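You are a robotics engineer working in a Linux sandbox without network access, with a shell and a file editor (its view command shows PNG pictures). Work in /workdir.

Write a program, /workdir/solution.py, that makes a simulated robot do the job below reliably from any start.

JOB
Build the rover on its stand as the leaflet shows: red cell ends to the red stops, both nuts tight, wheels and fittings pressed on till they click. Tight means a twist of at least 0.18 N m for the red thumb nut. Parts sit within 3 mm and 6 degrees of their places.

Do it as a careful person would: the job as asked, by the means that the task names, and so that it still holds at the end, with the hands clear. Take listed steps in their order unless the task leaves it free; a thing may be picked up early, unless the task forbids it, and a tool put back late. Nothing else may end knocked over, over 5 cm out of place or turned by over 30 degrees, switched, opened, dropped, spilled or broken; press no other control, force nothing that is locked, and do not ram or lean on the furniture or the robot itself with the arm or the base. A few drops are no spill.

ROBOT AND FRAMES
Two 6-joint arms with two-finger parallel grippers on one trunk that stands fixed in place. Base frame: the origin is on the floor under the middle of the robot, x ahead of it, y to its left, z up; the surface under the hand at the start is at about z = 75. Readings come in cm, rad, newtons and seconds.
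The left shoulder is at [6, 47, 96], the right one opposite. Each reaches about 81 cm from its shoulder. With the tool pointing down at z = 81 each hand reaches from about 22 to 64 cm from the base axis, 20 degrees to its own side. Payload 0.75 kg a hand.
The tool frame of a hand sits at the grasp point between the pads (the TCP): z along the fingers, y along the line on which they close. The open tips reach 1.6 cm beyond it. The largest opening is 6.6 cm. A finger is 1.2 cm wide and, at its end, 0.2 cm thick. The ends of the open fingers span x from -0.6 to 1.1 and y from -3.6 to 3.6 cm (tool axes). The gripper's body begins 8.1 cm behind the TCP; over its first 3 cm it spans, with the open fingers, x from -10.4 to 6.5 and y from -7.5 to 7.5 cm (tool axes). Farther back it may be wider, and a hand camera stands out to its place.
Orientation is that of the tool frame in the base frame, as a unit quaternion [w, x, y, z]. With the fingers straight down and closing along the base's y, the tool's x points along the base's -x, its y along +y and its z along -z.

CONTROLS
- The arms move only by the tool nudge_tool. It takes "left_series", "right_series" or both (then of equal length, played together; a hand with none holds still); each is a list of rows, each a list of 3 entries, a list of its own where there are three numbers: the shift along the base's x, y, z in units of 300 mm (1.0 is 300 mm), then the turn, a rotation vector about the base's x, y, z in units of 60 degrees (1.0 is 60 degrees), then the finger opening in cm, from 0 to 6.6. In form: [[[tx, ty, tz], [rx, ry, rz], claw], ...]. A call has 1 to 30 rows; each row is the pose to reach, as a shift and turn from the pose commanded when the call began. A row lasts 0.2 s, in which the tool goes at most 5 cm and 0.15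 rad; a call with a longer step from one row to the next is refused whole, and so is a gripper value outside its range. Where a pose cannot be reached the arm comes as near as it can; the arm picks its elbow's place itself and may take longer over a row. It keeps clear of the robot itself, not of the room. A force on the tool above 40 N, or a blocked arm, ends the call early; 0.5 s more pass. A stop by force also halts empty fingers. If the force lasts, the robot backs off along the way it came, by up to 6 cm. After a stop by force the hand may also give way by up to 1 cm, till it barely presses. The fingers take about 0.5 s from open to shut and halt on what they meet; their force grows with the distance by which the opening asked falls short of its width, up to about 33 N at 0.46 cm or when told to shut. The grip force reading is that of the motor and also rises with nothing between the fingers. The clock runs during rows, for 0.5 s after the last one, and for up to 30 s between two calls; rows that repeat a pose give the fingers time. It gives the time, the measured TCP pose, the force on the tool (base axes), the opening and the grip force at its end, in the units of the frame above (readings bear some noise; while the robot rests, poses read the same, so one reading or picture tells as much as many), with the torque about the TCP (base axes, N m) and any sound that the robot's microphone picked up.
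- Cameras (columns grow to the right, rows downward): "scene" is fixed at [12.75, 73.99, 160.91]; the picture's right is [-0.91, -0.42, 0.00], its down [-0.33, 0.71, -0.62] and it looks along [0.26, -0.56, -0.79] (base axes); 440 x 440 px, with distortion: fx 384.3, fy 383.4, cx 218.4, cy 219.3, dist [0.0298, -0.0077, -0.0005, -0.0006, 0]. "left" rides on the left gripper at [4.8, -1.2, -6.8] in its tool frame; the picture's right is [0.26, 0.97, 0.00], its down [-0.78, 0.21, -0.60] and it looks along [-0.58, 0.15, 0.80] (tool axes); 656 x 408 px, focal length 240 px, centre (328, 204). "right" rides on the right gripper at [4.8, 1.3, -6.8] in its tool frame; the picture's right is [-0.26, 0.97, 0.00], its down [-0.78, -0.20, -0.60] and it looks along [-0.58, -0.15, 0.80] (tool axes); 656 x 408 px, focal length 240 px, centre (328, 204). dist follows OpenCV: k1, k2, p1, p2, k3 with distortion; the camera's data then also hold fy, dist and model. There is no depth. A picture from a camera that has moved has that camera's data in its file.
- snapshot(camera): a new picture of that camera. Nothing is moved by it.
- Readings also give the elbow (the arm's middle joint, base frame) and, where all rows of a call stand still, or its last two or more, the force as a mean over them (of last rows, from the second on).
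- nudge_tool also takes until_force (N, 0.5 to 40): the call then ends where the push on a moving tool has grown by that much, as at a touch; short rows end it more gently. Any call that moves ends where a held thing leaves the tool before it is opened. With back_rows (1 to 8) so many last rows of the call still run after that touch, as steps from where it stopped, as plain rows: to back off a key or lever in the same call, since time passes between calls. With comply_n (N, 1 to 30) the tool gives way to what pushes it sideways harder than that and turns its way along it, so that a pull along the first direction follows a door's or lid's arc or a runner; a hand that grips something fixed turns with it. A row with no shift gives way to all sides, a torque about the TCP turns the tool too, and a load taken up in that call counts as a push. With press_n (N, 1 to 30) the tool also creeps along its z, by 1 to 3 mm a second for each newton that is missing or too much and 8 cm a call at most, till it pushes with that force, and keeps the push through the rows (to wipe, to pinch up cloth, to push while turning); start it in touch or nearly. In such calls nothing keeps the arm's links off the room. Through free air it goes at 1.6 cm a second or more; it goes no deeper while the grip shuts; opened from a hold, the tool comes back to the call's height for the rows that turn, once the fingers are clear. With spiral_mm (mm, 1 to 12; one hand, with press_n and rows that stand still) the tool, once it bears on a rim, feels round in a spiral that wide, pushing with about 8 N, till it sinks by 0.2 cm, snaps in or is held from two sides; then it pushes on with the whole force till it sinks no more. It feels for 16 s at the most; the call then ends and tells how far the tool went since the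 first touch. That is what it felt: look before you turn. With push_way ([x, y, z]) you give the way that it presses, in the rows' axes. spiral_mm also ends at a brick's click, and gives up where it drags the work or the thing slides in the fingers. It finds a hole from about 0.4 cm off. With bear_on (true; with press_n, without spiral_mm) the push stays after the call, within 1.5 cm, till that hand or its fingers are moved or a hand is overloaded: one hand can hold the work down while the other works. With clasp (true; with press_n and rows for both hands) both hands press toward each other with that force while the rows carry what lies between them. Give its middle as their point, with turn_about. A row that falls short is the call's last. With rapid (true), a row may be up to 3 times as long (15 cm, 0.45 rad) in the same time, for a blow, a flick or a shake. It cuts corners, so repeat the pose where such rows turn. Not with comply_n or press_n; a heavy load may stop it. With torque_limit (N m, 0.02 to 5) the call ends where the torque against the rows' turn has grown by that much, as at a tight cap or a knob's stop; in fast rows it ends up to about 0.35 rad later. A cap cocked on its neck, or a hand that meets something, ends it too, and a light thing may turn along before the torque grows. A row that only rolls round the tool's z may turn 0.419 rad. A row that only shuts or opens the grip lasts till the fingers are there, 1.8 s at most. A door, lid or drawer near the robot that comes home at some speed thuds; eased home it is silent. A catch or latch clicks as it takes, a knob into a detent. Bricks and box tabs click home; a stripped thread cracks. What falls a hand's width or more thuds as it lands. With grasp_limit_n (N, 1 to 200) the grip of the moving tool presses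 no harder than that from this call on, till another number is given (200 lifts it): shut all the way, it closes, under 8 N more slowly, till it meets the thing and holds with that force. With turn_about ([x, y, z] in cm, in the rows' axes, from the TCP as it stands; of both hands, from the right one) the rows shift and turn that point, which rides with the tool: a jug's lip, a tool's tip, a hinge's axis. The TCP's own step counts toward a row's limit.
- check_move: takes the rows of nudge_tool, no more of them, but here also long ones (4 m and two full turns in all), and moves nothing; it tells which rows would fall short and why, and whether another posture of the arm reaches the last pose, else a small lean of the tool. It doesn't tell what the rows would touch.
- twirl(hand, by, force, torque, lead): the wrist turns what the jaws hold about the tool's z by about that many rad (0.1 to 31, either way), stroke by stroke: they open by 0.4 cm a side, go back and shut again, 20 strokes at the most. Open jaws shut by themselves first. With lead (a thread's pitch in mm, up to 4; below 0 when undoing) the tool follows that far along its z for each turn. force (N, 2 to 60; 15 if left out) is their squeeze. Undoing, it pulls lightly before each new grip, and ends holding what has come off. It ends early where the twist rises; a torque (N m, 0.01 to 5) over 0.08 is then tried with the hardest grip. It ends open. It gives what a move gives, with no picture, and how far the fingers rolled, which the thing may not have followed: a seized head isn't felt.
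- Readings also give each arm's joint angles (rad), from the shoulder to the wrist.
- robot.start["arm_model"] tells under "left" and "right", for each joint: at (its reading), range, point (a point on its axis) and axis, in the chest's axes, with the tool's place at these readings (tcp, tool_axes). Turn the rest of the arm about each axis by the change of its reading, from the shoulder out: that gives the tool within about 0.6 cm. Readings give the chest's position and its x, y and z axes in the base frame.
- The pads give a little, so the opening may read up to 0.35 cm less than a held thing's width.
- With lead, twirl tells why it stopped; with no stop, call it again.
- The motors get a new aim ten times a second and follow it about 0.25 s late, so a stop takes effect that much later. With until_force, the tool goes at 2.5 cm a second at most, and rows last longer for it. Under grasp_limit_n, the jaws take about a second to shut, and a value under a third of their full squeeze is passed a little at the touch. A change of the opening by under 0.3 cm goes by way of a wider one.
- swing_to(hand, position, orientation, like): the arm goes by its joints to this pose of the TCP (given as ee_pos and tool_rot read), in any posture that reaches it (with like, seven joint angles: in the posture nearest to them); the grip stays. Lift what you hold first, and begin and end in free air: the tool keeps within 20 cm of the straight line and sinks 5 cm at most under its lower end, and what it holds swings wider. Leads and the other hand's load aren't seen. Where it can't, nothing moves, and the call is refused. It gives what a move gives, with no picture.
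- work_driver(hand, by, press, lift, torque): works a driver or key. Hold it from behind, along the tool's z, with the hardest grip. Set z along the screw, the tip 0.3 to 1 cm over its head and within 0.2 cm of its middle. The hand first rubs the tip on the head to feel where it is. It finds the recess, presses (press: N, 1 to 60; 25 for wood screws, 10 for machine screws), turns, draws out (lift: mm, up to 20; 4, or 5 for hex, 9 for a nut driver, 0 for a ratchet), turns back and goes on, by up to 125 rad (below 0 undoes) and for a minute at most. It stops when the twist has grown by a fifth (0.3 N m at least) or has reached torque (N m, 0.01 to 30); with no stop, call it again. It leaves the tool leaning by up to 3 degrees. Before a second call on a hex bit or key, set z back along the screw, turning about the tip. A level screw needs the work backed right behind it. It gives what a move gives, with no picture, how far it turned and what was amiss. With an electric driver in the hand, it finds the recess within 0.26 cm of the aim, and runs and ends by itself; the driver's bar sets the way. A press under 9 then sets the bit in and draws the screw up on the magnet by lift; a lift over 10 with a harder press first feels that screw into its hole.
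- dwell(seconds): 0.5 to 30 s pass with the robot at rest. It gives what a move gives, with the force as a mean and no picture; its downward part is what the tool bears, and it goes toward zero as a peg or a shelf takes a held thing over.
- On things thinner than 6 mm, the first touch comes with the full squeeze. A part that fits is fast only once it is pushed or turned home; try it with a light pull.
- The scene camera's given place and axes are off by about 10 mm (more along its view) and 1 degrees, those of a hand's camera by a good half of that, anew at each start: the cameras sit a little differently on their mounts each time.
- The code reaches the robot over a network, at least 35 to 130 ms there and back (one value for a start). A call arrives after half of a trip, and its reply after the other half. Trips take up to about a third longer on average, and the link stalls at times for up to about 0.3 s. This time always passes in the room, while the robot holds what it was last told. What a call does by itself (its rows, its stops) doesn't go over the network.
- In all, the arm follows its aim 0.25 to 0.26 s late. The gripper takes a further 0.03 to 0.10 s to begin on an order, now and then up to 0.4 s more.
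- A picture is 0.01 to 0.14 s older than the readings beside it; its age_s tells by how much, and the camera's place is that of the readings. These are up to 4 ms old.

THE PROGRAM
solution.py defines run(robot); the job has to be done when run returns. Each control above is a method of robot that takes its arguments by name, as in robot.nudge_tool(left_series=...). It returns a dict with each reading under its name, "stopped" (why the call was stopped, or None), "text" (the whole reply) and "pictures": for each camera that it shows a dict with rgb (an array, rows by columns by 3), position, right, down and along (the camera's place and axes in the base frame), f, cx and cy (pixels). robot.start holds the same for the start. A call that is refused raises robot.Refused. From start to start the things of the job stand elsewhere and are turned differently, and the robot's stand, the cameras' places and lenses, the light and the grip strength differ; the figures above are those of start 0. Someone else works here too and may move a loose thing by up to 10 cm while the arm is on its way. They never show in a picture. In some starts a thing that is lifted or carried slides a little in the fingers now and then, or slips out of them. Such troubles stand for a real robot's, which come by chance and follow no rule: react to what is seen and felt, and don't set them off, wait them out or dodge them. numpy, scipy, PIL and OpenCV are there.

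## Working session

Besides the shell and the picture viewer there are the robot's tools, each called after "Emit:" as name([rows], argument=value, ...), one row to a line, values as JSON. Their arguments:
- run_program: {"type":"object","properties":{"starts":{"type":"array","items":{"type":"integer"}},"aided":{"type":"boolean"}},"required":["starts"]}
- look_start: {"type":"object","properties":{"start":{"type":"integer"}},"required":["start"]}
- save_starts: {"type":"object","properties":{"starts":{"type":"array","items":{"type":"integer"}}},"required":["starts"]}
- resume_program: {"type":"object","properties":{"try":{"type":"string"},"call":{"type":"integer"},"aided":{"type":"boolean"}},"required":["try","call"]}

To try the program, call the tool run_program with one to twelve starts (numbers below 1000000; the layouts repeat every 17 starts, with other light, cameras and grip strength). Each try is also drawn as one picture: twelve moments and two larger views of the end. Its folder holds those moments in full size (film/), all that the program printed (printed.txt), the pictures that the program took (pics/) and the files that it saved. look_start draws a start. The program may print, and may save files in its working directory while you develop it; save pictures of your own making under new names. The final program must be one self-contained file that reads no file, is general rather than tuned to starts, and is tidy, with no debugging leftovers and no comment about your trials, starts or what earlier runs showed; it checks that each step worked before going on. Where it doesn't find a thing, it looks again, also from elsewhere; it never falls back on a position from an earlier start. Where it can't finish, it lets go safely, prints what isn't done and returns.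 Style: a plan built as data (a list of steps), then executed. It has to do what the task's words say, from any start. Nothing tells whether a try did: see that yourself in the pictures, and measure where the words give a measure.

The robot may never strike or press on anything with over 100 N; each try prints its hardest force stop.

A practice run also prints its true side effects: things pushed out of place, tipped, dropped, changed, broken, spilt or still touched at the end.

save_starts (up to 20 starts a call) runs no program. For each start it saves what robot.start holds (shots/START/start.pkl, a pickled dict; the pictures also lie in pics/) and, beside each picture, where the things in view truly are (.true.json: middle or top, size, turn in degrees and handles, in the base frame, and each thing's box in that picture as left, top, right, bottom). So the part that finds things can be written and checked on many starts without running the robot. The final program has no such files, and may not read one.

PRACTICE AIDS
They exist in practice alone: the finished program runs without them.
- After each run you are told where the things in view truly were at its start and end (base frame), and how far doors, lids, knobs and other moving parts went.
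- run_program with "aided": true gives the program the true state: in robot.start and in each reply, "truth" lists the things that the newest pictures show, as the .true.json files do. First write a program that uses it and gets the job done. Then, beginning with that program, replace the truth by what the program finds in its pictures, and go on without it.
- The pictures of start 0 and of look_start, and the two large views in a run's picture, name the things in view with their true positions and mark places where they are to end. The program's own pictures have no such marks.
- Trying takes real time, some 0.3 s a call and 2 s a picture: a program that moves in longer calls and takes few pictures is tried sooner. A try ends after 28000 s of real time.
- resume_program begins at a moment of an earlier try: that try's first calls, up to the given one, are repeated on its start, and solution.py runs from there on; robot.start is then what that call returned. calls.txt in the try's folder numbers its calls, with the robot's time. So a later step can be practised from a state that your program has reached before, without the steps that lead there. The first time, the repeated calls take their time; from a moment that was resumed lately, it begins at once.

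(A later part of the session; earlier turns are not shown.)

```bash
cd /workdir; cat src/g_planner.py
```

```text
# ---------------------------------------------------------------- grips, and room for the hand

X, Y, Z = np.eye(3)
SPINS = np.array([rot_z(k * PI / 20) for k in range(40)])


@functools.cache
def hand_shape(gap):
    solids = fingers(gap) + knuckles(gap) + HAND_BODY
    return np.array([s.planes for s in solids]), np.concatenate([s.corners for s in solids])


def clearance(tool, gap, points):
    """How far some points are from the fingers and from the rest of the hand."""
    local = (points - tool[:3, 3]) @ tool[:3, :3]
    local = local[(np.abs(local[:, :2]) < (13, 10)).all(1) & (local[:, 2] < 3.5) & (local[:, 2] > -26)]
    planes = hand_shape(round(gap, 1))[0]
    distance = (local @ planes[..., :3].reshape(-1, 3).T + planes[..., 3].ravel()).reshape(-1, len(planes), 6).max(2)
    return distance[:, :2].min(initial=2), distance[:, 2:].min(initial=2.5)


def headroom(tools, gap):
    """How high the fingers and the rest of the hand are over the table."""
    heights = tools[..., 2, :3] @ hand_shape(round(gap, 1))[1].T + tools[..., 2, 3:] - TABLE
    return heights[..., :16].min(-1), heights[..., 16:].min(-1)


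def crowding(finger_room, body_room):
    cost = 2 * ramp(finger_room, 0.35, 0) ** 2 + 3 * ramp(body_room, 2.2, 0.4) ** 2
    return np.where((finger_room > 0) & (body_room > 0.4), cost, np.inf)


class Grip:
    """A way to hold a thing: the tool's pose in the thing's frame, the thing's width there and the opening before."""

    def __init__(self, tool, width, opening, cost):
        self.tool, self.width, self.opening, self.cost = tool, width, opening, cost


def grips(point, closing, approach, width, depth, leans=(0, 15, -15, 30, -30), room=0.6, cost=0.0, tip=TIP):
    """Grips whose tips pass a point by some depth, leaning about the line on which they close."""
    out = []
    for lean, sign in itertools.product(leans, SIGNS):
        y, z = sign * np.array(closing, float), turn(np.array(closing) * lean * DEG) @ approach
        tool = pose(point + depth * z, np.array([np.cross(y, z), y, z]).T) @ pose(-tip)
        out.append(Grip(tool, width, min(width + 2 * room, WIDEST), cost + (lean / 40) ** 2))
    return out


WIDE = (0, 15, -15, 30, -30, 42, -42)
# By its top end the antenna is offered to the other hand.
OFFER = grips((0, 0, 7.0), Y, -Z, 0.7, 0.45, (-55,), 0.9)[0]
HAND = Kind("hand", 0, fingers(OFFER.width) + knuckles(OFFER.width) + HAND_BODY, "black", 1, [])
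GRIPS = {
    STAND: grips((0, 0, 0.45), Y, -Z, 5.15, 0.33, (0, 8, -8), 0.55),
    CHASSIS: [g for s in SIGNS for g in grips((6.2 * s, 0, 1.35), X, -Z, 3.3, 0, (0, 15, -15), 0.3)],
    MOTOR: grips((0, 0, 2.6), Y, X, 2.44, 0.5, WIDE, 0.45) + grips((0, 0, 2.6), Y, Z, 2.44, 0.5, (45, -45), cost=1)[:2]
    + grips((0, 0, 3.6), Y, -Z, 2.5, 0.5, (45,), cost=1),
    CELL: grips((0, 0, 3.25), Y, X, 1.8, 0.4, WIDE, 0.5) + grips((0, 0, 3.6), Y, -Z, 1.8, 0.4, (45,), cost=1),
    BUMPER: grips((0.15, 0, 1.95), Y, -Z, 3.16, 0, WIDE + (52, -52)),
    DECK: [g for a in range(0, 180, 30) for g in grips((2.4, 0, 1.5), rot_z(a * DEG)[:3, 0], -Z, 2.56, 0.3)],
    NUT: grips((0, 0, 1.0), Y, -Z, 2.55, 0.3, (0, 12, -12, 24, -24, 40, -40, 49, -49), tip=TIP * Z),
    SENSOR: grips((-0.54, 0, 2.15), Y, -Z, 4.5, 0.55, (0, 20, -20, 35, 45, 55, 70, 90, 135, -70, -90, -110), 0.45)
    + grips((-0.54, 0, 2.45), Y, -Z, 4.5, 0.45, (-42, -48, -52), 0.45, -1)
    + grips((-0.54, 0, 1.6), Y, -Z, 4.5, 0.35, (-123, -132, -141), 0.45, -8)
    + [g for s in SIGNS for g in grips((-0.54, 1.75 * s, 2.15), Z, X, 2.1, 0.5, s * np.array([0, -20, -33, -42, -50]), cost=1.5)]
    + [g for s in SIGNS for g in grips((-0.54, 0, 2.15), unit([0, 4.5, 2.1 * s]), X, 4.9, 0.5, (42, -42, 50.5, -50.5), cost=3)],
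    BOARD: [g for x in (0, -1.5, 1.5) for g in grips((x, 0, 1.19), Y, -Z, 4.8, 0.45, WIDE + (49, -49), cost=abs(x) / 2)]
    + grips((0, 0, 1.19), X, -Z, 6.0, 0.45, WIDE, cost=4),
    ANTENNA: grips((0, 0, 2.5), Y, -Z, 1.2, 0.4, WIDE + (55, -55, 70, -70), 0.8) + [OFFER],
    LIDAR: grips((0, 0, 2.0), Y, -Z, 4.76, 0.45, WIDE + (50, -50)),
    WHEEL: grips((0, 0, 2.3), Y, X, 5.88, 0.4, (0, 8, -8, 15, -15, 22, -22, 30, -30, 42, -42, 55, -55, 90, -90))
    + grips((-2.55, 0, 2.3), Z, X, 2.2, 0.55, (0, 20, -20, 40, -40), 0.5, 0.8),
}


def hand_poses(arm, kind, where, obstacles, run_up=None):
    """For each grip on a thing at some pose, the least cost of holding it there, and the tool's pose for that."""
    spins, out = SPINS if kind.round else SPINS[:1], []
    for grip in GRIPS[kind]:
        tools = where @ spins @ grip.tool
        back = tools.copy()
        back[:, :3, 3] -= 3.5 * tools[:, :3, 2] if run_up is None else run_up
        costs = strain(arm.tool.joints_for(tools)) + 0.3 * strain(arm.tool.joints_for(back)) + grip.cost / 2
        costs += 2.5 * (1 + tools[:, 2, 2]) + crowding(*headroom(tools, grip.opening))
        costs += 1.5 * ramp(unit(tools[:, :3, :3] @ (arm.mount[:3, 3] - TIP))[:, 2], 0.6, 0.1)
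        best = np.inf, None
        for k in np.argsort(costs):
            if costs[k] >= best[0]:
                break
            room = np.minimum(clearance(tools[k], grip.opening, obstacles), clearance(back[k], grip.opening, obstacles))
            if costs[k] + crowding(*room) < best[0]:
                best = costs[k] + crowding(*room), tools[k]
        out.append(best)
    return np.array([cost for cost, _ in out]), [tool for _, tool in out]


def joint_way(arm, postures):
    """Rows along straight lines of the joints, from the present posture through some others."""
    path = [arm.joints]
    for posture in postures:
        start = path[-1]
        tools = [arm.linkage.tool(start + (posture - start) * share) for share in np.linspace(0, 1, 7)]
        steps = np.array([step_between(a, b) for a, b in zip(tools, tools[1:])])
        count = int(6 * max(np.linalg.norm(steps[:, :3], axis=1).max() / 4.2, np.linalg.norm(steps[:, 3:], axis=1).max() / 0.13)) + 1
        path += [start + (posture - start) * (k + 1) / count for k in range(count)]
    return np.array(path[1:-1] + [path[-1] + (path[-2] - path[-1]) * share for share in (0.4, 0.1, 0)])


def way_room(arm, path, obstacles, tree):
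    """For each posture on a path, how far the hand and what it holds stay from everything else."""
    rooms = []
    for posture in path:
        tool = arm.tool.pose_at(posture)
        room = min(*clearance(tool, max(arm.gap, arm.claw), obstacles), *headroom(tool, WIDEST))
        if arm.held is not None:
            load = carry(tool @ arm.held.local, arm.held.kind.coarse)
            room = min(room, load[:, 2].min() - TABLE - 0.8, tree.query(load, distance_upper_bound=2.5)[0].min() - 0.4)
        rooms.append(room)
    return np.array(rooms)


def plan_way(arm, target, obstacles):
    """A path of postures to a tool pose that keeps clear of some points, over them if need be."""
    goal, tree, best = arm.tool.joints_for(target), cKDTree(obstacles), (-np.inf, None)
    needed = min(1.9, *way_room(arm, [arm.joints, goal], obstacles, tree) - 0.1)
    inward = unit((arm.linkage.shoulder - (target[:3, 3] + arm.pose[:3, 3]) / 2) * [1, 1, 0])
    for rise, pull in ((0, 0), (2, 0), (5, 0), (9, 0), (5, 6), (13, 6), (9, 13), (16, 13)):
        level = max(target[2, 3], arm.pose[2, 3]) + rise
        vias = []
        for end in (arm.pose, target) if rise else ():
            for extra in (0, 2, 4, 7, 10):
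                via = arm.tool.joints_for(pose((pull + extra) * inward + (level - end[2, 3]) * UP) @ end)
                if np.isfinite(strain(via)):
                    vias.append(via)
                    break
        path = joint_way(arm, vias + [goal])
        fine = np.concatenate([path, (path + np.r_[[arm.joints], path[:-1]]) / 2])
        room = way_room(arm, fine, obstacles, tree).min()
        if room >= needed:
            return path
        best = max(best, (room, path), key=lambda entry: entry[0])
    if best[0] < min(needed, 0.5):
        raise Trouble("no clear way for the hand")
    return best[1]
```

```bash
cd /workdir; cat src/h_skills.py
```

```text
# ---------------------------------------------------------------- looking, taking and setting down

PARKED = {"left": pose((30, 52, 104)) @ DOWN, "right": pose((30, -48, 104)) @ DOWN}

# Places (x, y), headings and leans from which each hand looks the table over.
SURVEY = {"left": ((41, 46, 0, -8), (33, 62, 0, -8), (31, 30, -10, -8), (45, 27, -15, 0), (33, 10, -20, -8)),
          "right": ((44, -4, 25, -5), (42, -16, 10, -8), (31, -14, 10, -8), (53, -22, 10, 12))}


class Workshop:
    """Both arms and the world: finds things, takes them and carries them."""

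    def __init__(self, robot):
        self.robot, self.world = robot, World()
        self.arms = {side: Arm(robot, self.world.filter, side) for side in ("left", "right")}
        self.slots, self.last_grip = [], None
        self.shunned = {kind: np.zeros(2 * len(GRIPS[kind])) for kind in KIT}

    def holder(self, thing):
        return next((arm for arm in self.arms.values() if arm.held is thing), None)

    def obstacles(self, near=None, without=None):
        """Points on all that isn't held; close together around some place."""
        out = [self.world.chart.easel, np.zeros((1, 3))]
        for thing in self.world.things:
            if thing is not without and not self.holder(thing):
                out.append(carry(thing.pose, thing.kind.coarse))
                if near is not None and norm(thing.middle - near) < thing.kind.size + 7:
                    fine = carry(thing.pose, thing.kind.fine)
                    out.append(fine[np.linalg.norm(fine - near, axis=1) < 7])
        return np.concatenate(out)

    def travel(self, arm, target, opening=None):
        """Takes a hand to a pose by a clear way, after getting the other one out of the way."""
        for other in self.arms.values():
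            if other is not arm and other.held is None and min(norm((other.pose - end)[:2, 3]) for end in (target, arm.pose)) < 36 \
                    and norm((other.pose - PARKED[other.side])[:3, 3]) > 5:
                other.free(plan_way(other, PARKED[other.side], self.obstacles()))
        path = plan_way(arm, target, self.obstacles())
        arm.claw = arm.claw if opening is None else opening
        arm.free(path)

    def look(self, arm, *first):
        """Takes a picture and measures some things in it; returns it with what came of each."""
        view = arm.snapshot()
        if arm.held is None and arm.gap > 6.4 and arm.calibrations < 5:
            arm.calibrations += arm.calibrate(view) > 0.62
        return view, *[self.world.observe(arm, view, thing) for thing in first]

    def view_from(self, arm, point, distance, slant=10, swing=0):
        """A reachable tool pose from which the camera has a point in its free middle field."""
        away = point - arm.linkage.shoulder
        for lean in range(slant, 70, 6):
            tool = rot_z(np.arctan2(away[1], away[0]) + swing * DEG) @ rot_y((16 - lean) * DEG) @ DOWN
            sight = tool[:3, :3] @ unit([-0.3, -0.13 * arm.linkage.sign, 1])
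            tool[:3, 3] = point - distance * sight - tool[:3, :3] @ arm.lens.local[:3, 3]
            if strain(arm.tool.joints_for(tool)) < 2:
                return tool
        return None

    def sweep(self, arm, tool, kinds, every_rest=False):
        """Looks from a pose: measures the known things and seeks some kinds."""
        self.travel(arm, self.within_reach(arm, tool), WIDEST)
        view = self.look(arm)[0]
        for kind in sorted(KIT, key=lambda kind: (kind.count > 1 and arm.side == "right" and not self.linked(), KIT.index(kind))):
            unseen = [thing for thing in self.world.of(kind) if not self.world.observe(arm, view, thing)]
            if kind.count > 1 and arm.side == "right" and not self.linked():
                continue
            if kind in kinds or any(exposure(view, kind, thing.pose)[2] > 0.5 for thing in unseen):
                self.world.discover(arm, view, kind, range(len(kind.rests) if every_rest else 1))
        arm.aim(view)
        self.world.chart.add(view)

    def linked(self):
        """Whether it is known how the two arms stand to each other."""
        left, right = self.arms.values()
        return np.trace(right.tool.doubt(left.tool, np.array([45, 0, TABLE]))[1][:2, :2]) < 1.0

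    def lacking(self, credit=0.0):
        return [kind for kind in KIT if sum(thing.credit > credit for thing in self.world.of(kind)) < kind.count]

    def survey(self):
        """Finds the whole kit."""
        for side, views in SURVEY.items():
            arm = self.arms[side]
            for stand in self.world.of(STAND)[:1] * (side == "right"):
                for distance in (30, 36, 42):
                    tool = self.view_from(arm, stand.middle, distance, 30)
                    if tool is not None and not self.linked():
                        self.sweep(arm, tool, [])
            for x, y, yaw, lean in views:
                self.sweep(arm, pose((x, y, 98)) @ rot_z(yaw * DEG) @ rot_y(-lean * DEG) @ DOWN, self.lacking(1.6))
        self.world.chart.find_easel()
        for kind in self.lacking():
            self.seek(kind)
        if not self.world.of(STAND):
            raise Trouble("the stand isn't to be found")
        for kind in KIT:
            for thing in sorted(self.world.of(kind), key=lambda thing: -thing.credit)[kind.count:]:
                self.world.things.remove(thing)

    def look_at(self, point, distance, slant=10, swing=0):
        """The nearest free arm that can look at a point, and the tool's pose for that."""
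        for arm in sorted(self.arms.values(), key=lambda arm: norm(arm.linkage.shoulder - point)):
            tool = self.view_from(arm, point, distance, slant, swing)
            if tool is not None and arm.held is None and min(*clearance(tool, WIDEST, self.obstacles()), *headroom(tool, WIDEST)) > 1.9:
                return arm, tool
        return None

    def seek(self, kind):
        """Looks for missing things: closely where a picture hinted at one, then all over the table."""
        hints = sorted((hint for hint in self.world.hints if hint[1] is kind), key=lambda hint: -hint[0])
        places = []
        for _, _, where in hints:
            middle = carry(where, kind.middle)
            if not self.world.overlapping(kind, where) and all(norm(middle - place) > 5 for place in places):
                places.append(middle)
        views = [(place, 19 + kind.size, 25, 0) for place in places[:4]]
        views += [(np.array([x, y, TABLE]), 28, 20, swing) for swing in (0, 40) for x in (58, 36)
                  for y in ((-30, -12, 6, 24, 42, 60, 76) if x > 40 else (76, 60, 42, 24, 6, -12, -30))]
        for view in views:
            found = self.look_at(*view) if kind in self.lacking() else None
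            if found:
                self.sweep(*found, [kind], True)

    def relocate(self, arm, view, thing):
        """Seeks a thing near where it was, lying in any way; tells if it was found."""
        kind, was = thing.kind, thing.middle
        for other in self.world.things:
            if other is not thing and other.seen_in is not view and norm(other.middle - was) < 22:
                self.world.observe(arm, view, other)
        found = self.world.candidates(arm, view, kind, range(len(kind.rests)),
                                      lambda cells: np.linalg.norm((cells - was)[:, :2], axis=1) < 16, thing)
        for candidate in found:
            if candidate.quality > 0.76 and not any(other.seen_in is view for other in self.world.overlapping(kind, candidate.found.pose)):
                self.world.adopt(arm, view, thing, candidate, True)
                return True
        return False

    def recover(self, thing):
        """Finds a thing that isn't where it was, looking from several places."""
        was = thing.middle * [1, 1, 0] + TABLE * UP
        for distance, slant, swing in ((27, 10, 0), (24, 25, 50), (24, 25, -50), (34, 15, 0), (18, 10, 0)):
            found = self.look_at(was, distance, slant, swing)
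            if found:
                self.travel(*found, WIDEST)
                if self.relocate(found[0], self.look(found[0])[0], thing):
                    thing.lost = False
                    return
        self.world.things.remove(thing)
        self.seek(thing.kind)
        raise Trouble(f"the {thing.kind.name} isn't where it was")

    def costs(self, kind, where, without, run_up=None):
        """Costs and tool poses, for each arm and grip, of holding a thing at some pose."""
        middle = carry(where, kind.middle)
        obstacles = self.obstacles(middle, without)
        obstacles = obstacles[np.linalg.norm(obstacles - middle, axis=1) < 30]
        found = [hand_poses(arm, kind, where, obstacles, run_up) for arm in self.arms.values()]
        costs, tools = np.concatenate([costs for costs, _ in found]), [tool for _, tools in found for tool in tools]
        for k, tool in enumerate(tools):
            if tool is not None and headroom(tool, WIDEST)[1] < 2.6:
                costs[k] += self.world.chart.grazing(tool, WIDEST)
        return costs + self.shunned[kind], tools

    def bare_spots(self, thing):
        """A few places with room for a thing, away from the stand and handy for the left arm."""
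        cells, room = Chart.CELLS, self.world.chart.room()
        for other in self.world.things:
            if other is not thing:
                reach = 15.5 if other.kind is STAND else min(other.kind.size, 6)
                room = np.minimum(room, np.linalg.norm((cells - other.middle)[..., :2], axis=2) - reach)
        away = np.linalg.norm((cells - self.arms["left"].linkage.shoulder)[..., :2], axis=2)
        merit = np.where((room > 0.7 * thing.kind.size + 1) & (cells[..., 0] > 28), np.minimum(room, 6) - np.abs(away - 42) / 5, -np.inf)
        spots = []
        while len(spots) < 5 and merit.max() > -2:
            spots.append(cells.reshape(-1, 3)[merit.argmax()] + 0.2 * UP)
            merit[np.linalg.norm(cells - spots[-1], axis=2) < 8] = -np.inf
        return spots

    def resting_places(self, thing):
        """Poses in which a thing could be set down; what can roll goes only between the tray's ridges."""
        kind, obstacles, out = thing.kind, self.obstacles(without=thing), []
        rest = kind.rests[kind is ANTENNA]
        rolls = kind.round and abs(rest[2, 2]) < 0.5
        options = []
        for spot, yaw in self.slots + [(spot, 0) for spot in self.bare_spots(thing) if not rolls]:
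            if rolls:
                options += [(spot, yaw - np.arctan2(rest[1, 2], rest[0, 2]) + k * PI) for k in range(2)]
            else:
                options += [(spot, k * PI / 6) for k in range(1 if kind.round else 12)]
        for spot, yaw in options:
            where = pose(spot) @ rot_z(yaw) @ pose(-carry(rest, kind.pivot) * [1, 1, 0]) @ rest
            near = obstacles[np.linalg.norm(obstacles - spot, axis=1) < kind.size + 4]
            if not len(near) or kind.hull.distance(carry(inv(where), near)).min() > 1.0:
                out.append(where)
        return out

    def route(self, thing, goal_costs, aside=False):
        """The first leg of the cheapest way to a goal: arm, grip, tool pose, and where to set the thing down, if at all."""
        kind = thing.kind
        costs, tools = self.costs(kind, thing.pose, thing)
        total, relay = costs + goal_costs + (np.inf if aside else 0), None
        if total.min() > 6.5 and thing.parent is None:
            stand = self.world.of(STAND)[0]
            places = [where for where in self.resting_places(thing) if not aside or norm(where[:2, 3] - stand.middle[:2]) > 18]
            if places:
                table = np.array([self.costs(kind, where, thing)[0] for where in places])
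                onward = (table + goal_costs).min(1)
                for _ in range(2):
                    onward = np.minimum(onward, (table + (table + onward[:, None]).min(0) + 2.5).min(1))
                sums = costs + table + onward[:, None] + 2
                if sums.min() < total.min():
                    place = sums.min(1).argmin()
                    total, relay = sums[place], places[place]
        if np.isinf(total.min()):
            raise Trouble(f"no grip takes the {kind.name} to its place")
        k, count = total.argmin(), len(GRIPS[kind])
        self.last_grip = kind, k
        return list(self.arms.values())[k // count], GRIPS[kind][k % count], tools[k], relay

    def take(self, thing, arm, grip, tool):
        """Grips a thing; tells False if a closer look shows that it lies otherwise than planned for."""
        kind, planned = thing.kind, thing.pose
        for back, opening in ((7, WIDEST), (kind.size / 3 + 1.8, max(grip.opening, min(WIDEST, grip.width + 2.5)))):
            aim = self.stand_off(arm, self.grip_pose(thing, grip, tool), back)
            if back == 7:
                self.travel(arm, aim, opening)
            else:
                arm.claw = opening
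                arm.line(aim)
            view, seen = self.look(arm, thing)
            if thing.parent is not None:
                if not seen and not self.world.observe(arm, view, thing, spread(0.3, 3), 0.45):
                    raise Trouble(f"the {kind.name} isn't seen in the other hand")
            elif back == 7 and seen:
                self.world.check_ends(arm, view, thing)
            elif not seen and not self.relocate(arm, view, thing):
                self.recover(thing)
                return False
            axes = [2] if kind.round else [0, 1, 2]
            if norm(carry(planned, kind.middle) - thing.middle) > 2.5 or (planned[:3, axes] * thing.pose[:3, axes]).sum(0).min() < 0.985:
                return False
        aim = self.grip_pose(thing, grip, tool)
        arm.claw = grip.opening
        near = aim @ shift(z=-min(back, 2.0))
        arm.line(near)
        arm.settle(near, 0.12, aim[:3, 2])
        arm.line(aim, stride=0.7)
        arm.settle(aim, 0.14)
        self.note_spot(thing)
        arm.jaws(0)
        if abs(arm.gap - grip.width + 0.12) > 0.45:
            arm.jaws(grip.opening)
            arm.line(aim @ shift(z=-4))
            thing.loosen(spread(0.5, 8))
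            raise Trouble(f"the fingers missed the {kind.name}")
        thing.attach(arm.tool, spread(0.15, 3))
        arm.held, arm.grip, arm.heard = thing, grip, ""
        return True

    def stand_off(self, arm, tool, back):
        """A pose some way back along the fingers, raised till the hand's body has room."""
        obstacles = self.obstacles()
        poses = [self.within_reach(arm, shift(z=rise) @ tool @ shift(z=-back)) for rise in (0, 1, 2, 3.5, 5)]
        needed = min(1.8, clearance(tool, WIDEST, obstacles)[1])
        return next((out for out in poses if clearance(out, WIDEST, obstacles)[1] >= needed - 0.2), poses[0])

    def lift(self, arm, height=3.5):
        arm.line(self.within_reach(arm, shift(z=height) @ arm.pose))

    @staticmethod
    def grip_pose(thing, grip, like):
        """The tool's pose for a grip, turned about a round thing's axis so as to be like another pose."""
        if not thing.kind.round:
            return thing.pose @ grip.tool
        return nearest_spin(thing.pose, like @ inv(grip.tool)) @ grip.tool

    @staticmethod
    def within_reach(arm, tool):
        """A pose, drawn toward the shoulder as far as the arm needs."""
        inward = unit((arm.linkage.shoulder - tool[:3, 3]) * [1, 1, 0])
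        for _ in range(12):
            if arm.tool.joints_for(tool)[2] + arm.tool.offsets[2] > CRANK + 0.22:
                break
            tool = pose(0.4 * inward) @ tool
        return tool

    def note_spot(self, thing):
        """Remembers where a thing is taken from, and the slot or the bare floor that it leaves."""
        kind, where, chart = thing.kind, thing.pose, self.world.chart
        if thing.taken_from is None and kind in (MOTOR, CELL, WHEEL) and abs(where[2, 2]) < 0.2:
            self.slots.append((np.r_[carry(where, kind.pivot)[:2], TABLE + 0.45], np.arctan2(where[1, 2], where[0, 2])))
        if thing.taken_from is None and kind is CHASSIS:
            chart.bare[chart.cell(carry(where, kind.fine * 0.9))] = True
        if thing.parent is None:
            thing.taken_from = where

    def holds(self, arm, view=None):
        """Measures the held thing anew, as it may have slid; tells if it was seen."""
        view = view or self.look(arm)[0]
        return any(self.world.observe(arm, view, arm.held, spread(*slack), least)
                   for slack, least in (((0.05, 1), 0.55), ((0.3, 7), 0.55), ((0.6, 14), 0.6), ((0.05, 1), 0.4)))

    def check_hold(self, arm, *others):
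        """Measures the held thing and some others; tells which of these were seen."""
        thing = arm.held
        if arm.gap < arm.grip.width * 0.5 - 0.2:
            raise Trouble(f"the {thing.kind.name} slipped out")
        view = self.look(arm)[0]
        seen = [self.world.observe(arm, view, other, least=0.45) for other in others]
        if not self.holds(arm, view):
            raise Trouble(f"the {thing.kind.name} isn't seen in the fingers")
        return view, *seen

    def in_sight(self, arm, tool, thing):
        """What share of a thing the camera would show from a tool pose, past the hand and its load."""
        lens = Lens(tool @ arm.lens.local, middle=(328, 204), shape=(408, 656))
        lens.blockers = placed(fingers(arm.gap) + knuckles(arm.gap), tool)
        load = [] if arm.held is None else placed(arm.held.kind.solids, tool @ arm.held.local)
        return exposure(lens, thing.kind, thing.pose, load)[2] * np.isfinite(strain(arm.tool.joints_for(tool)))

    def peek(self, arm, over, base):
        """Measures a thing that the load would hide from a pose by looking past the load; tells if that was needed."""
        if self.in_sight(arm, over, base) > 0.2:
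            return False
        obstacles = self.obstacles()
        tree, options = cKDTree(obstacles), []
        for aside, k in itertools.product((7, 11, 15, 19), range(8)):
            tool = pose(aside * rot_z(k * PI / 4)[:3, 0] + 3 * UP) @ over
            if way_room(arm, [arm.tool.joints_for(tool)], obstacles, tree)[0] > 1.5:
                options.append((min(self.in_sight(arm, tool, base), 0.8) - 0.015 * aside, tool))
        if options:
            self.travel(arm, max(options, key=lambda option: option[0])[1])
        if not options or not self.check_hold(arm, base)[1]:
            raise Trouble(f"the {base.kind.name} isn't seen")
        return True

    def let_go(self, arm, parent=None):
        """Opens the fingers and draws the hand back."""
        thing = arm.held
        arm.jaws(arm.grip.opening)
        thing.attach(parent, spread(0.1, 2))
        arm.held = None
        arm.line(self.stand_off(arm, arm.pose, 4.5))

    def set_down(self, arm, where, sure=True):
        """Lays the held thing down; from a little higher if it isn't sure how that sits in the fingers."""
        thing, k = arm.held, GRIPS[arm.held.kind].index(arm.grip)
        tool = hand_poses(arm, thing.kind, where, self.obstacles(carry(where, thing.kind.middle)))[1][k]
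        tool = self.hand_for(arm, where, arm.pose) if tool is None else tool
        self.travel(arm, self.within_reach(arm, shift(z=3) @ tool))
        if sure:
            self.check_hold(arm)
        arm.line(shift(z=1.2) @ self.hand_for(arm, where, tool))
        arm.bear(shift(z=-0.2 if sure else 0.4) @ self.hand_for(arm, where, tool))
        self.let_go(arm)
        thing.loosen(spread(0.2, 3))
        thing.lost = not sure

    @staticmethod
    def hand_for(arm, where, like):
        """The tool's pose that gives the held thing some pose."""
        thing = arm.held
        return (nearest_spin(where, like @ thing.local) if thing.kind.round else where) @ inv(thing.local)

    def hand_over(self, giver, goal_costs):
        """Holds the antenna out between the arms till the other hand has it; returns that hand."""
        thing, sign, hand = giver.held, giver.linkage.sign, Thing(self.world.filter, HAND)
        where = pose((36, 0, 90)) @ rot_z(sign * 75 * DEG - np.arctan2(*giver.grip.tool[1::-1, 2]))
        self.travel(giver, where @ giver.grip.tool)
        self.check_hold(giver)
        hand.reset(giver.tool, np.eye(4), spread(0.01, 0.1))
        self.world.things.append(hand)
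        try:
            mine = np.repeat([arm is giver for arm in self.arms.values()], len(GRIPS[thing.kind]))
            arm, grip, tool, _ = self.route(thing, np.where(mine, np.inf, goal_costs))
            if not self.take(thing, arm, grip, tool):
                raise Trouble(f"the {thing.kind.name} has shifted in the fingers")
        finally:
            self.world.things.remove(hand)
        giver.held = None
        giver.jaws(3)
        giver.line(giver.pose @ shift(z=-9))
        return arm

    def fetch(self, thing, goal_costs, aside=False):
        """Gets a thing into a hand that suits a goal, setting it down and taking it anew where need be; or lays it aside."""
        for _ in range(9):
            if thing.lost:
                self.recover(thing)
            arm, grip, tool, relay = self.route(thing, goal_costs, aside)
            if self.take(thing, arm, grip, tool):
                self.lift(arm)
                if relay is not None:
                    self.set_down(arm, relay)
                if relay is None or aside:
                    return arm
        raise Trouble(f"the {thing.kind.name} couldn't be taken")
```

```bash
cd /workdir; cat src/i_plan.py src/j_run.py
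```

```text
# ---------------------------------------------------------------- building

class Seat:
    """A step of the leaflet: a kind of part, what it sits on and where, how deep it goes in, and how it holds."""

    def __init__(self, name, kind, base, where, depth, hold):
        self.name, self.kind, self.base, self.where, self.depth, self.hold = name, kind, base, where, depth, hold
        self.point = kind.pivot if kind in (MOTOR, CELL) else np.zeros(3)


def across(x, y, z, side):
    """A pose whose z axis points to one side of the rover."""
    return shift(x, y, z) @ rot_x(-side * PI / 2)


CORNERS = {"front left": (1, 1), "front right": (1, -1), "rear left": (-1, 1), "rear right": (-1, -1)}
SEATS = [
    Seat("chassis", CHASSIS, "stand", np.eye(4), 0.9, "lies"),
    *[Seat(f"{name} motor", MOTOR, "chassis", across(6.2 * a, 0.36 * b, 1.64, b), 1.7, "lies") for name, (a, b) in CORNERS.items()],
    Seat("front cell", CELL, "chassis", across(2, -3.25, 1.31, 1), 1.5, "lies"),
    Seat("rear cell", CELL, "chassis", across(-2, 3.25, 1.31, -1), 1.5, "lies"),
    Seat("bumper", BUMPER, "chassis", shift(10.5, 0, 0.4), 1.1, "snaps"),
    Seat("deck", DECK, "chassis", shift(z=3.0), 1.0, "lies"),
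    Seat("left nut", NUT, "deck", shift(0, 4.7, 0.3), 0.75, "screws"),
    Seat("right nut", NUT, "deck", shift(0, -4.7, 0.3), 0.75, "screws"),
    Seat("sensor", SENSOR, "deck", shift(8.22, 0, 0.5), 0.7, "snaps"),
    Seat("board", BOARD, "deck", shift(-5.41, 0, 0.56), 0.6, "snaps"),
    Seat("antenna", ANTENNA, "deck", shift(-8.21, 4.5, 0.66), 0.85, "snaps"),
    Seat("scanner", LIDAR, "deck", shift(2.4, 0, 2.08), 0.75, "snaps"),
    *[Seat(f"{name} wheel", WHEEL, f"{name} motor", shift(z=5.49), 1.25, "snaps") for name in CORNERS],
]

# Where to try next, across the way in, when a part stands on the rim of its seat.
PECKS = [(0, 0), (0, 0)] + [carry(rot_z(start + k * PI / 2), radius * X)[:2]
                            for radius, start in ((0.12, 0), (0.2, PI / 4), (0.27, 0)) for k in (0, 2, 1, 3)]

SMALL = NUT, SENSOR, BOARD, BUMPER, LIDAR
THREAD, PITCH, TIGHT = 0.5, 0.085, 0.18


def surplus(twists):
    """The latest twists read while turning a nut, less those with which it ran free."""
    return np.array(twists[-15:]) - min(np.median(twists[:12] or [0]), 0.09)


def tight(twists):
    return (surplus(twists) > 1.1 * TIGHT).sum() >= 3


class Builder(Workshop):
    """Fits the parts."""

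    def __init__(self, robot):
        super().__init__(robot)
        self.parts, self.way_in, self.stand_was = {}, -UP, None

    def goal(self, seat):
        base = self.parts[seat.base].pose
        return base @ seat.where, -base[:3, 2]

    @property
    def landmark(self):
        """The topmost large part, by which the rover is seen."""
        return next(self.parts[name] for name in ("deck", "chassis", "stand") if name in self.parts)

    def goal_costs(self, seat, thing):
        """Costs and tool poses, for each arm and grip, of putting a thing on its seat."""
        where, way = self.goal(seat)
        if seat.hold != "screws":
            return self.costs(seat.kind, where, thing, (seat.depth + 0.7) * way)
        arcs = [(grip, *self.arc(arm, where, thing, grip)) for arm in self.arms.values() for grip in GRIPS[seat.kind]]
        return (np.array([grip.cost + 5 / sweep if sweep > 0.8 else np.inf for grip, _, sweep in arcs]),
                [where @ rot_z(first) @ grip.tool for grip, first, _ in arcs])

    def choose(self, seat):
        """The part for a seat: the one that is under way, or else the nearest."""
        loose = [thing for thing in self.world.of(seat.kind) if not thing.fitted]
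        shoulder = self.arms["left"].linkage.shoulder
        return min(loose, key=lambda thing: (thing.parent is None, norm(thing.middle - shoulder)), default=None)

    def rehearse(self, stand):
        """Builds the rest in thought, on a stand at some pose: for each part the costs at its seat, and how hemmed in it gets."""
        saved, parts = [(thing, thing.local, thing.fitted) for thing in self.world.things], dict(self.parts)
        now = {thing: self.costs(thing.kind, thing.pose, thing)[0].min() for thing in self.world.things if not thing.fitted}
        self.parts["stand"].local, out = stand, {}
        for seat in SEATS:
            thing = self.choose(seat)
            if seat.name not in self.parts and seat.base in self.parts and thing is not None:
                kind, where = thing.kind, thing.pose
                above = np.concatenate([self.obstacles(without=thing) - height * UP for height in (1, 2.5, 4)])
                above = above[(np.linalg.norm(above - thing.middle, axis=1) < kind.size + 1) & (above[:, 2] > thing.middle[2])]
                roofed = len(above) > 0 and kind.hull.distance(carry(inv(where), above)).min() < 0.2
                hemmed = 10 if roofed else min(self.costs(kind, where, thing)[0].min(), 10) - min(now[thing], 10)
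                costs = self.goal_costs(seat, thing)[0]
                if not kind.round:
                    costs += 6 * np.tile([np.isinf(crowding(*headroom(where @ grip.tool, grip.opening))) for grip in GRIPS[kind]], 2)
                out[thing] = costs, hemmed
                thing.local, thing.fitted, self.parts[seat.name] = self.goal(seat)[0], True, thing
        for thing, local, fitted in saved:
            thing.local, thing.fitted = local, fitted
        self.parts = parts
        return out

    def burden(self, stand):
        """How hard it would be to build on a stand at some pose."""
        return sum(max(min(costs.min(), 12) - 2.5, 0) + 0.1 * min(costs.min(), 12)
                   + max(hemmed, 0) * (0.1 if thing.kind in SMALL else 0.5)
                   for thing, (costs, hemmed) in self.rehearse(stand).items())

    def nearer_stands(self):
        """Poses for the stand that are handier for the left arm, have room, and aren't far from where it stood."""
        was, shoulder, chart, options = self.stand_was, self.arms["left"].linkage.shoulder, self.world.chart, []
        free = chart.bare | (STAND.hull.distance(carry(inv(was), Chart.CELLS + 0.5 * UP)) < 2.5)
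        for thing in self.world.things:
            if thing.kind in SMALL:
                free |= np.linalg.norm((Chart.CELLS - thing.middle)[..., :2], axis=2) < thing.kind.size + 2
        inward = unit((shoulder - was[:3, 3]) * [1, 1, 0])
        askew = wrap(2 * (np.arctan2(inward[1], inward[0]) - heading(was))) / 2
        for swing, length, angle in itertools.product((0, 30, -30, 60, -60, 90, -90), (4.0, 2.5), (20, -20, 10, -10, 0)):
            where = pose(carry(rot_z(swing * DEG), length * inward)) @ was @ rot_z(angle * DEG)
            swept = np.concatenate([carry(step, STAND.coarse) for step in between(was, where, 1.5, 0.15)])
            big = [carry(thing.pose, thing.kind.coarse) for thing in self.world.things if thing.kind not in SMALL + (STAND,)]
            if free[chart.cell(swept)].all() and cKDTree(swept).query(np.concatenate(big))[0].min() > 1.2:
                options.append((norm((where[:3, 3] - shoulder)[:2]) + 9 * abs(abs(askew - angle * DEG) - 30 * DEG), where))
        return [where for _, where in sorted(options, key=lambda option: option[0])[:3]]

    def arrange(self):
        """Settles which way the rover will face, clears its surroundings, and draws the stand nearer if the far side needs it."""
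        stand = self.parts["stand"] = self.world.of(STAND)[0]
        stand.fitted, self.stand_was = True, stand.pose if self.stand_was is None else self.stand_was
        options = [(self.burden(stand.pose @ rot_z(flip)), stand.pose, flip) for flip in (0, PI)]
        if min(option[0] for option in options) > 6:
            options += [(self.burden(where @ rot_z(flip)) + 2.5, where, flip) for where in self.nearer_stands() for flip in (0, PI)]
        _, where, flip = min(options, key=lambda option: option[0])
        stand.local, where = stand.local @ rot_z(flip), where @ rot_z(flip)
        offset = inv(stand.pose) @ where
        self.clear(where)
        if norm(offset[:3, 3]) > 0.1:
            self.draw(stand, stand.pose @ offset)

    def clear(self, stand=None):
        """Lays aside the parts that the rover would hem in."""
        for thing, (costs, hemmed) in self.rehearse(self.parts["stand"].pose if stand is None else stand).items():
            if hemmed > 2.5 and thing.kind in (SMALL if "chassis" not in self.parts else SMALL + (WHEEL,)) and self.resting_places(thing):
                self.fetch(thing, np.minimum(costs, 12), True)

    def draw(self, stand, goal):
        """Slides the stand by its pins toward a pose, as far as it follows a gentle pull."""
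        arm, grip, tool, _ = self.route(stand, self.costs(STAND, goal, stand)[0])
        rest = step_between(stand.pose, goal)
        if not self.take(stand, arm, grip, tool):
            raise Trouble("the stand has moved")
        self.holds(arm)
        goal, hold, lag, level = moved(stand.pose, rest), inv(stand.local), np.zeros(6), np.array([1, 1, 0, 0, 0, 1])
        for left in range(11, 0, -1):
            rest = step_between(stand.pose, goal) * level
            if norm(rest[:3]) < 0.3 and (abs(rest[5]) < 2.5 * DEG or left < 3) or norm(lag) > 3 or arm.gap < grip.width - 0.3:
                break
            rest *= np.repeat([min(1, 0.8 / norm(rest[:3])), min(1, 4.5 * DEG / (abs(rest[5]) + 1e-9))], 3)
            aim = moved(stand.pose, rest) @ hold
            arm.bear(moved(aim, lag))
            lag[:2] += 0.8 * step_between(arm.pose, aim)[:2]
            stand.loosen(spread((0.1, 0.1, 0.01), (0.1, 0.1, 3)))
            self.holds(arm)
        arm.relax()
        self.let_go(arm)
        stand.loosen(spread((0.3, 0.3, 0.02), (0.1, 0.1, 3)))
        self.sight_rover()

    def sight_rover(self):
        """Measures the rover, or its bare stand, from above; seeks it if it has moved."""
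        stand, arm = self.parts["stand"], self.arms["left"]
        for distance, slant, swing in ((24, 20, 0), (27, 25, 35), (27, 25, -35), (33, 20, 0)):
            tool = self.view_from(arm, self.landmark.middle, distance, slant, swing)
            if tool is not None:
                self.travel(arm, tool, WIDEST)
                view = self.look(arm)[0]
                if self.world.observe(arm, view, self.landmark, least=0.55) or self.landmark is stand and self.relocate(arm, view, stand):
                    return view
                stand.loosen(spread((0.4, 0.4, 0.1), (1, 1, 4)))
        raise Trouble("the rover isn't where it was")

    def misfit(self, seat, thing):
        """How far a thing is short of its seat, how far beside it, and by what angle it is turned."""
        where, way = self.goal(seat)
        where = nearest_spin(where, thing.pose) if seat.kind.round else where
        offset = carry(where, seat.point) - carry(thing.pose, seat.point)
        return offset @ way, norm(offset - way * (offset @ way)), norm(step_between(where, thing.pose)[3:])

    def short_of(self, arm, seat, distance, peck=(0, 0)):
        """The tool's pose at which the held thing is some distance short of its seat."""
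        where, way = self.goal(seat)
        first = self.parts[seat.base].pose[:3, 0]
        return pose(peck[0] * first + peck[1] * np.cross(way, first) - distance * way) @ self.hand_for(arm, where, arm.pose)

    def approach(self, arm, seat):
        """Carries the held thing to near its seat; tells if the load hides the rover from there."""
        base = self.landmark
        where, way = self.goal(seat)
        k = list(self.arms.values()).index(arm) * len(GRIPS[seat.kind]) + GRIPS[seat.kind].index(arm.grip)
        cost, tool = (entries[k] for entries in self.goal_costs(seat, arm.held))
        if np.isinf(cost):
            raise Trouble("the hand has no room at the seat")
        hidden = self.peek(arm, pose(-(seat.depth + 0.7) * way) @ tool, base)
        where, way = self.goal(seat)
        self.travel(arm, self.within_reach(arm, pose(2.2 * UP - (seat.depth + 0.7) * way) @ self.hand_for(arm, where, tool)))
        if not self.check_hold(arm, base)[1] and not hidden:
            raise Trouble(f"the {base.kind.name} isn't seen")
        arm.line(self.short_of(arm, seat, seat.depth + 0.7), stride=0.8)
        self.check_hold(arm, base)

    def enter(self, arm, seat, peck, end):
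        """Leads the held thing into its seat by short steps, till some distance is left; tells if it went in."""
        thing, base, way = arm.held, self.landmark, self.goal(seat)[1]
        arm.line(self.short_of(arm, seat, seat.depth + 0.3, peck), stride=0.6)
        self.check_hold(arm, base)
        arm.settle(self.short_of(arm, seat, seat.depth + 0.25, peck), 0.05, way, carry(thing.local, seat.point))
        count = int(np.ceil((seat.depth - end) / 0.5))
        for left in np.linspace(seat.depth, end, count + 1)[1:]:
            arm.bear(self.short_of(arm, seat, left, peck))
            if "snap" in arm.heard:
                return True
            self.check_hold(arm, base)
            short, _, angle = self.misfit(seat, thing)
            if short > left + 0.27 or angle > 4 * DEG:
                break
        else:
            if seat.hold != "snaps" or self.press_home(arm, seat):
                return True
        arm.line(pose((self.misfit(seat, thing)[0] - seat.depth - 0.5) * way) @ arm.pose, stride=0.5)
        self.check_hold(arm, base)
        return False

    def press_home(self, arm, seat):
        """Presses harder by small steps till the part clicks."""
        home, way = self.short_of(arm, seat, 0), self.goal(seat)[1]
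        for beyond in np.arange(0.1, 1.6, 0.12):
            if "snap" in arm.heard or arm.miss(home) @ way < -0.35:
                break
            arm.bear(pose(beyond * way) @ home)
        return "snap" in arm.heard

    def arc(self, arm, where, nut, grip):
        """The longest clockwise turn that a grip can give a nut at some pose: its first angle and its sweep."""
        obstacles, pitch = self.obstacles(where[:3, 3], nut), 6 * DEG
        obstacles = obstacles[np.linalg.norm(obstacles - where[:3, 3], axis=1) < 25]
        tools = np.array([where @ rot_z(-k * pitch) @ grip.tool for k in range(60)])
        joints = arm.tool.joints_for(tools)
        good = np.isfinite(strain(joints)) & (np.abs(joints - np.roll(joints, 1, 0)).max(1) < 0.4)
        good &= [ok and np.isfinite(crowding(*clearance(tool, grip.opening, obstacles))) for tool, ok in zip(tools, good)]
        runs = [np.argmin(np.r_[np.roll(good, -k), False]) for k in range(60)]
        return -np.argmax(runs) * pitch, max(max(runs) - 1, 0) * pitch

    def roll(self, arm, axis, hold, first, last, push=None):
        """Turns the hand about the z axis of a pose, from one angle to another."""
        angles = np.linspace(first, last, int(abs(last - first) / 0.13) + 2)[1:]
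        stopped = arm.follow(arm.postures([axis @ rot_z(angle) @ hold for angle in angles]), push and [-push * UP] * len(angles))
        if stopped and not (push and "left the tool" in stopped and arm.gap > 2):
            raise Trouble(f"the {arm.side} arm stopped: {stopped}")

    def reach_nut(self, seat):
        """Brings an open hand round a nut that is on its stud."""
        nut, count = self.parts[seat.name], len(GRIPS[NUT])
        costs, tools = self.goal_costs(seat, nut)
        k = (costs + self.shunned[NUT]).argmin()
        if np.isinf(costs[k]):
            raise Trouble("no hand can turn the nut")
        arm, self.last_grip = list(self.arms.values())[k // count], (NUT, k)
        arm.grip = GRIPS[NUT][k % count]
        self.travel(arm, self.within_reach(arm, self.grip_pose(nut, arm.grip, tools[k]) @ shift(z=-4)), arm.grip.opening)
        self.look(arm, self.landmark, nut)
        arm.line(self.grip_pose(nut, arm.grip, tools[k]), stride=0.7)
        return arm

    def screw(self, seat):
        """Runs a nut down its stud stroke by stroke, till the twist, less the arm's own friction, is well past tight."""
        nut, deck, twists = self.parts[seat.name], self.parts[seat.base], []
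        arm = self.holder(nut) or self.reach_nut(seat)
        height = THREAD if arm.held is nut else np.clip(self.misfit(seat, nut)[0], 0, THREAD)
        hold = inv(nearest_spin(inv(arm.pose) @ nut.pose, inv(arm.grip.tool)))
        angle = heading(inv(self.goal(seat)[0]) @ arm.pose @ inv(hold))
        while not tight(twists):
            first, sweep = self.arc(arm, self.goal(seat)[0], nut, arm.grip)
            angle = first - sweep / 2 + wrap(angle - first + sweep / 2)
            if arm.held is None:
                axis, hold = self.goal(seat)[0] @ shift(z=height), arm.grip.tool
                self.roll(arm, axis, hold, angle, first)
                arm.settle(axis @ rot_z(first) @ hold, 0.12)
                arm.jaws(0)
                angle = first
            end = first - sweep
            while angle > end + 0.02 and not tight(twists):
                step = min(angle - end, 0.1 if (surplus(twists)[-4:] > 0.09).any() else 0.8)
                height = max(0, height - PITCH * step / (2 * PI))
                self.roll(arm, self.goal(seat)[0] @ shift(z=height), hold, angle, angle - step, 1.5)
                angle -= step
                twists.append(arm.torque[2])
            arm.jaws(arm.grip.opening)
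            if arm.held is not None:
                nut.attach(deck, spread(0.1, 2))
                arm.held = None
            nut.reset(deck, seat.where @ shift(z=height), spread((0.05, 0.05, 0.12), 1))
            view = self.look(arm, deck)[0]
            if not self.world.observe(arm, view, nut, least=0.3):
                raise Trouble("the nut isn't seen on its stud")
            if len(twists) > 110 and not tight(twists):
                raise Trouble("the nut doesn't get tight")
        arm.line(self.within_reach(arm, arm.pose @ shift(z=-4.5)))
        nut.confine(nearest_spin(self.goal(seat)[0], nut.pose), spread(0.05, 0.5))

    def seated(self, arm, seat, thing):
        """Looks, from a second place if need be, whether a part that was let go sits in its seat."""
        for number in range(2):
            view = self.look(arm)[0] if number == 0 else self.sight_rover()
            arm = arm if number == 0 else self.arms["left"]
            if number == 0:
                self.world.observe(arm, view, self.landmark, least=0.48)
            seen = self.world.observe(arm, view, thing, least=0.4)
            short, aside, angle = self.misfit(seat, thing)
            if seen and abs(short) < 0.27 and aside < 0.3 and angle < 5 * DEG:
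                return True
            thing.loosen(spread(0.15, 2))
        return False

    def mount(self, seat):
        """Puts a part on its seat; a nut stays in the fingers, on the tip of its stud."""
        if seat.name in self.parts:
            return
        if self.choose(seat) is None:
            self.seek(seat.kind)
        thing, base = self.choose(seat), self.parts[seat.base]
        if thing is None:
            raise Trouble(f"no {seat.kind.name} is to be found")
        costs = self.goal_costs(seat, thing)[0]
        offers = np.tile([grip is OFFER for grip in GRIPS[seat.kind]], 2)
        onward = np.repeat(costs.reshape(2, -1).min(1)[::-1] + 1, len(GRIPS[seat.kind]))
        arm = self.holder(thing) or self.fetch(thing, np.where(offers, onward, costs))
        if arm.grip is OFFER:
            arm = self.hand_over(arm, np.where(offers, np.inf, costs))
        self.approach(arm, seat)
        arm.heard, self.way_in = "", self.goal(seat)[1]
        if not any(self.enter(arm, seat, peck, THREAD - 0.15 if seat.hold == "screws" else 0.1) for peck in PECKS):
            raise Trouble(f"the {seat.name} doesn't go in")
        self.way_in = -UP
        if seat.hold == "lies":
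            arm.bear(self.short_of(arm, seat, -0.1))
        else:
            thing.fitted, self.parts[seat.name] = True, thing
        if seat.hold != "screws":
            arm.relax()
            self.let_go(arm, base)
            if not self.seated(arm, seat, thing) and seat.hold == "lies":
                raise Trouble(f"the {seat.name} doesn't sit right")
            where = self.goal(seat)[0]
            thing.confine(nearest_spin(where, thing.pose) if seat.kind.round else where, spread((0.06, 0.06, 0.03), 0.5))
            thing.fitted, self.parts[seat.name] = True, thing

    def regroup(self, put_back):
        """Brings both hands into free air after some trouble; what one holds is kept or put back."""
        if self.last_grip is not None:
            self.shunned[self.last_grip[0]][self.last_grip[1]] += 1
        way, self.way_in, self.last_grip = self.way_in, -UP, None
        for arm in self.arms.values():
            thing = arm.held
            arm.relax()
            if thing is not None and arm.gap < 0.5 * arm.grip.width - 0.2:
                thing.attach(None, spread(0.1, 2))
                thing.local[2, 3] -= thing.middle[2] - TABLE - 1
                arm.held, thing.lost, thing = None, True, None
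            if thing is not None and thing.fitted:
                self.let_go(arm, None if thing.kind is STAND else self.landmark)
            elif thing is not None:
                if arm.pose[2, 3] < TABLE + 14:
                    arm.line(self.within_reach(arm, pose(-2 * way) @ arm.pose))
                sure = self.holds(arm)
                if put_back or not sure:
                    self.set_down(arm, thing.taken_from, sure)
            elif arm.pose[2, 3] < TABLE + 14:
                arm.jaws(max(arm.gap, arm.grip.opening if arm.grip else 0))
                arm.line(self.within_reach(arm, arm.pose @ shift(z=-4)))
        if "stand" in self.parts and all(arm.held is None for arm in self.arms.values()):
            self.sight_rover()

    def inspect(self):
        """Looks the finished rover over and names the parts that are seen out of place."""
        view = self.sight_rover()
        for seat in SEATS[9:]:
            thing = self.parts[seat.name]
            seen = self.world.observe(self.arms["left"], view, thing, spread(0.1, 1.5), 0.35)
            short, aside, angle = self.misfit(seat, thing)
            if seen is False or np.hypot(short, aside) > 0.3 or angle > 6 * DEG:
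                print(f"the {seat.name} may not sit right")

    def park(self):
        for arm in self.arms.values():
            if arm.held is not None:
                self.set_down(arm, arm.held.taken_from, False)
            arm.free(plan_way(arm, PARKED[arm.side], self.obstacles()))


# ---------------------------------------------------------------- the plan

def steps(seats):
    """The steps that fit some parts: what each is called, what does it, and with what."""
    out = []
    for seat in seats:
        out.append((f"fit the {seat.name}", Builder.mount, [seat]))
        if seat.hold == "screws":
            out.append((f"tighten the {seat.name}", Builder.screw, [seat]))
    return out


PLAN = [
    ("find the kit", Builder.survey, []),
    ("make room round the stand", Builder.arrange, []),
    *steps(SEATS[:7]),
    ("make room round the chassis", Builder.clear, []),
    *steps(SEATS[7:]),
    ("look the rover over", Builder.inspect, []),
]
ATTEMPTS = 6


def attempt(builder, name, action, arguments):
    """Does something; tells if it went without trouble."""
    try:
        action(builder, *arguments)
        return True
    except (Trouble, builder.robot.Refused) as trouble:
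        print(f"{name}: {trouble}")
        return False


def carry_out(builder, step):
    """Does a step, regrouping and trying anew after trouble; tells if it is done."""
    for number in range(ATTEMPTS):
        if attempt(builder, *step):
            return True
        any(attempt(builder, "regroup", Builder.regroup, [number > 0]) for _ in range(2))
    return False


def run(robot):
    builder = Builder(robot)
    left = list(itertools.dropwhile(functools.partial(carry_out, builder), PLAN))
    carry_out(builder, ("park the hands", Builder.park, []))
    print("not done: " + ", ".join(name for name, _, _ in left) if left else "the rover is built")
```

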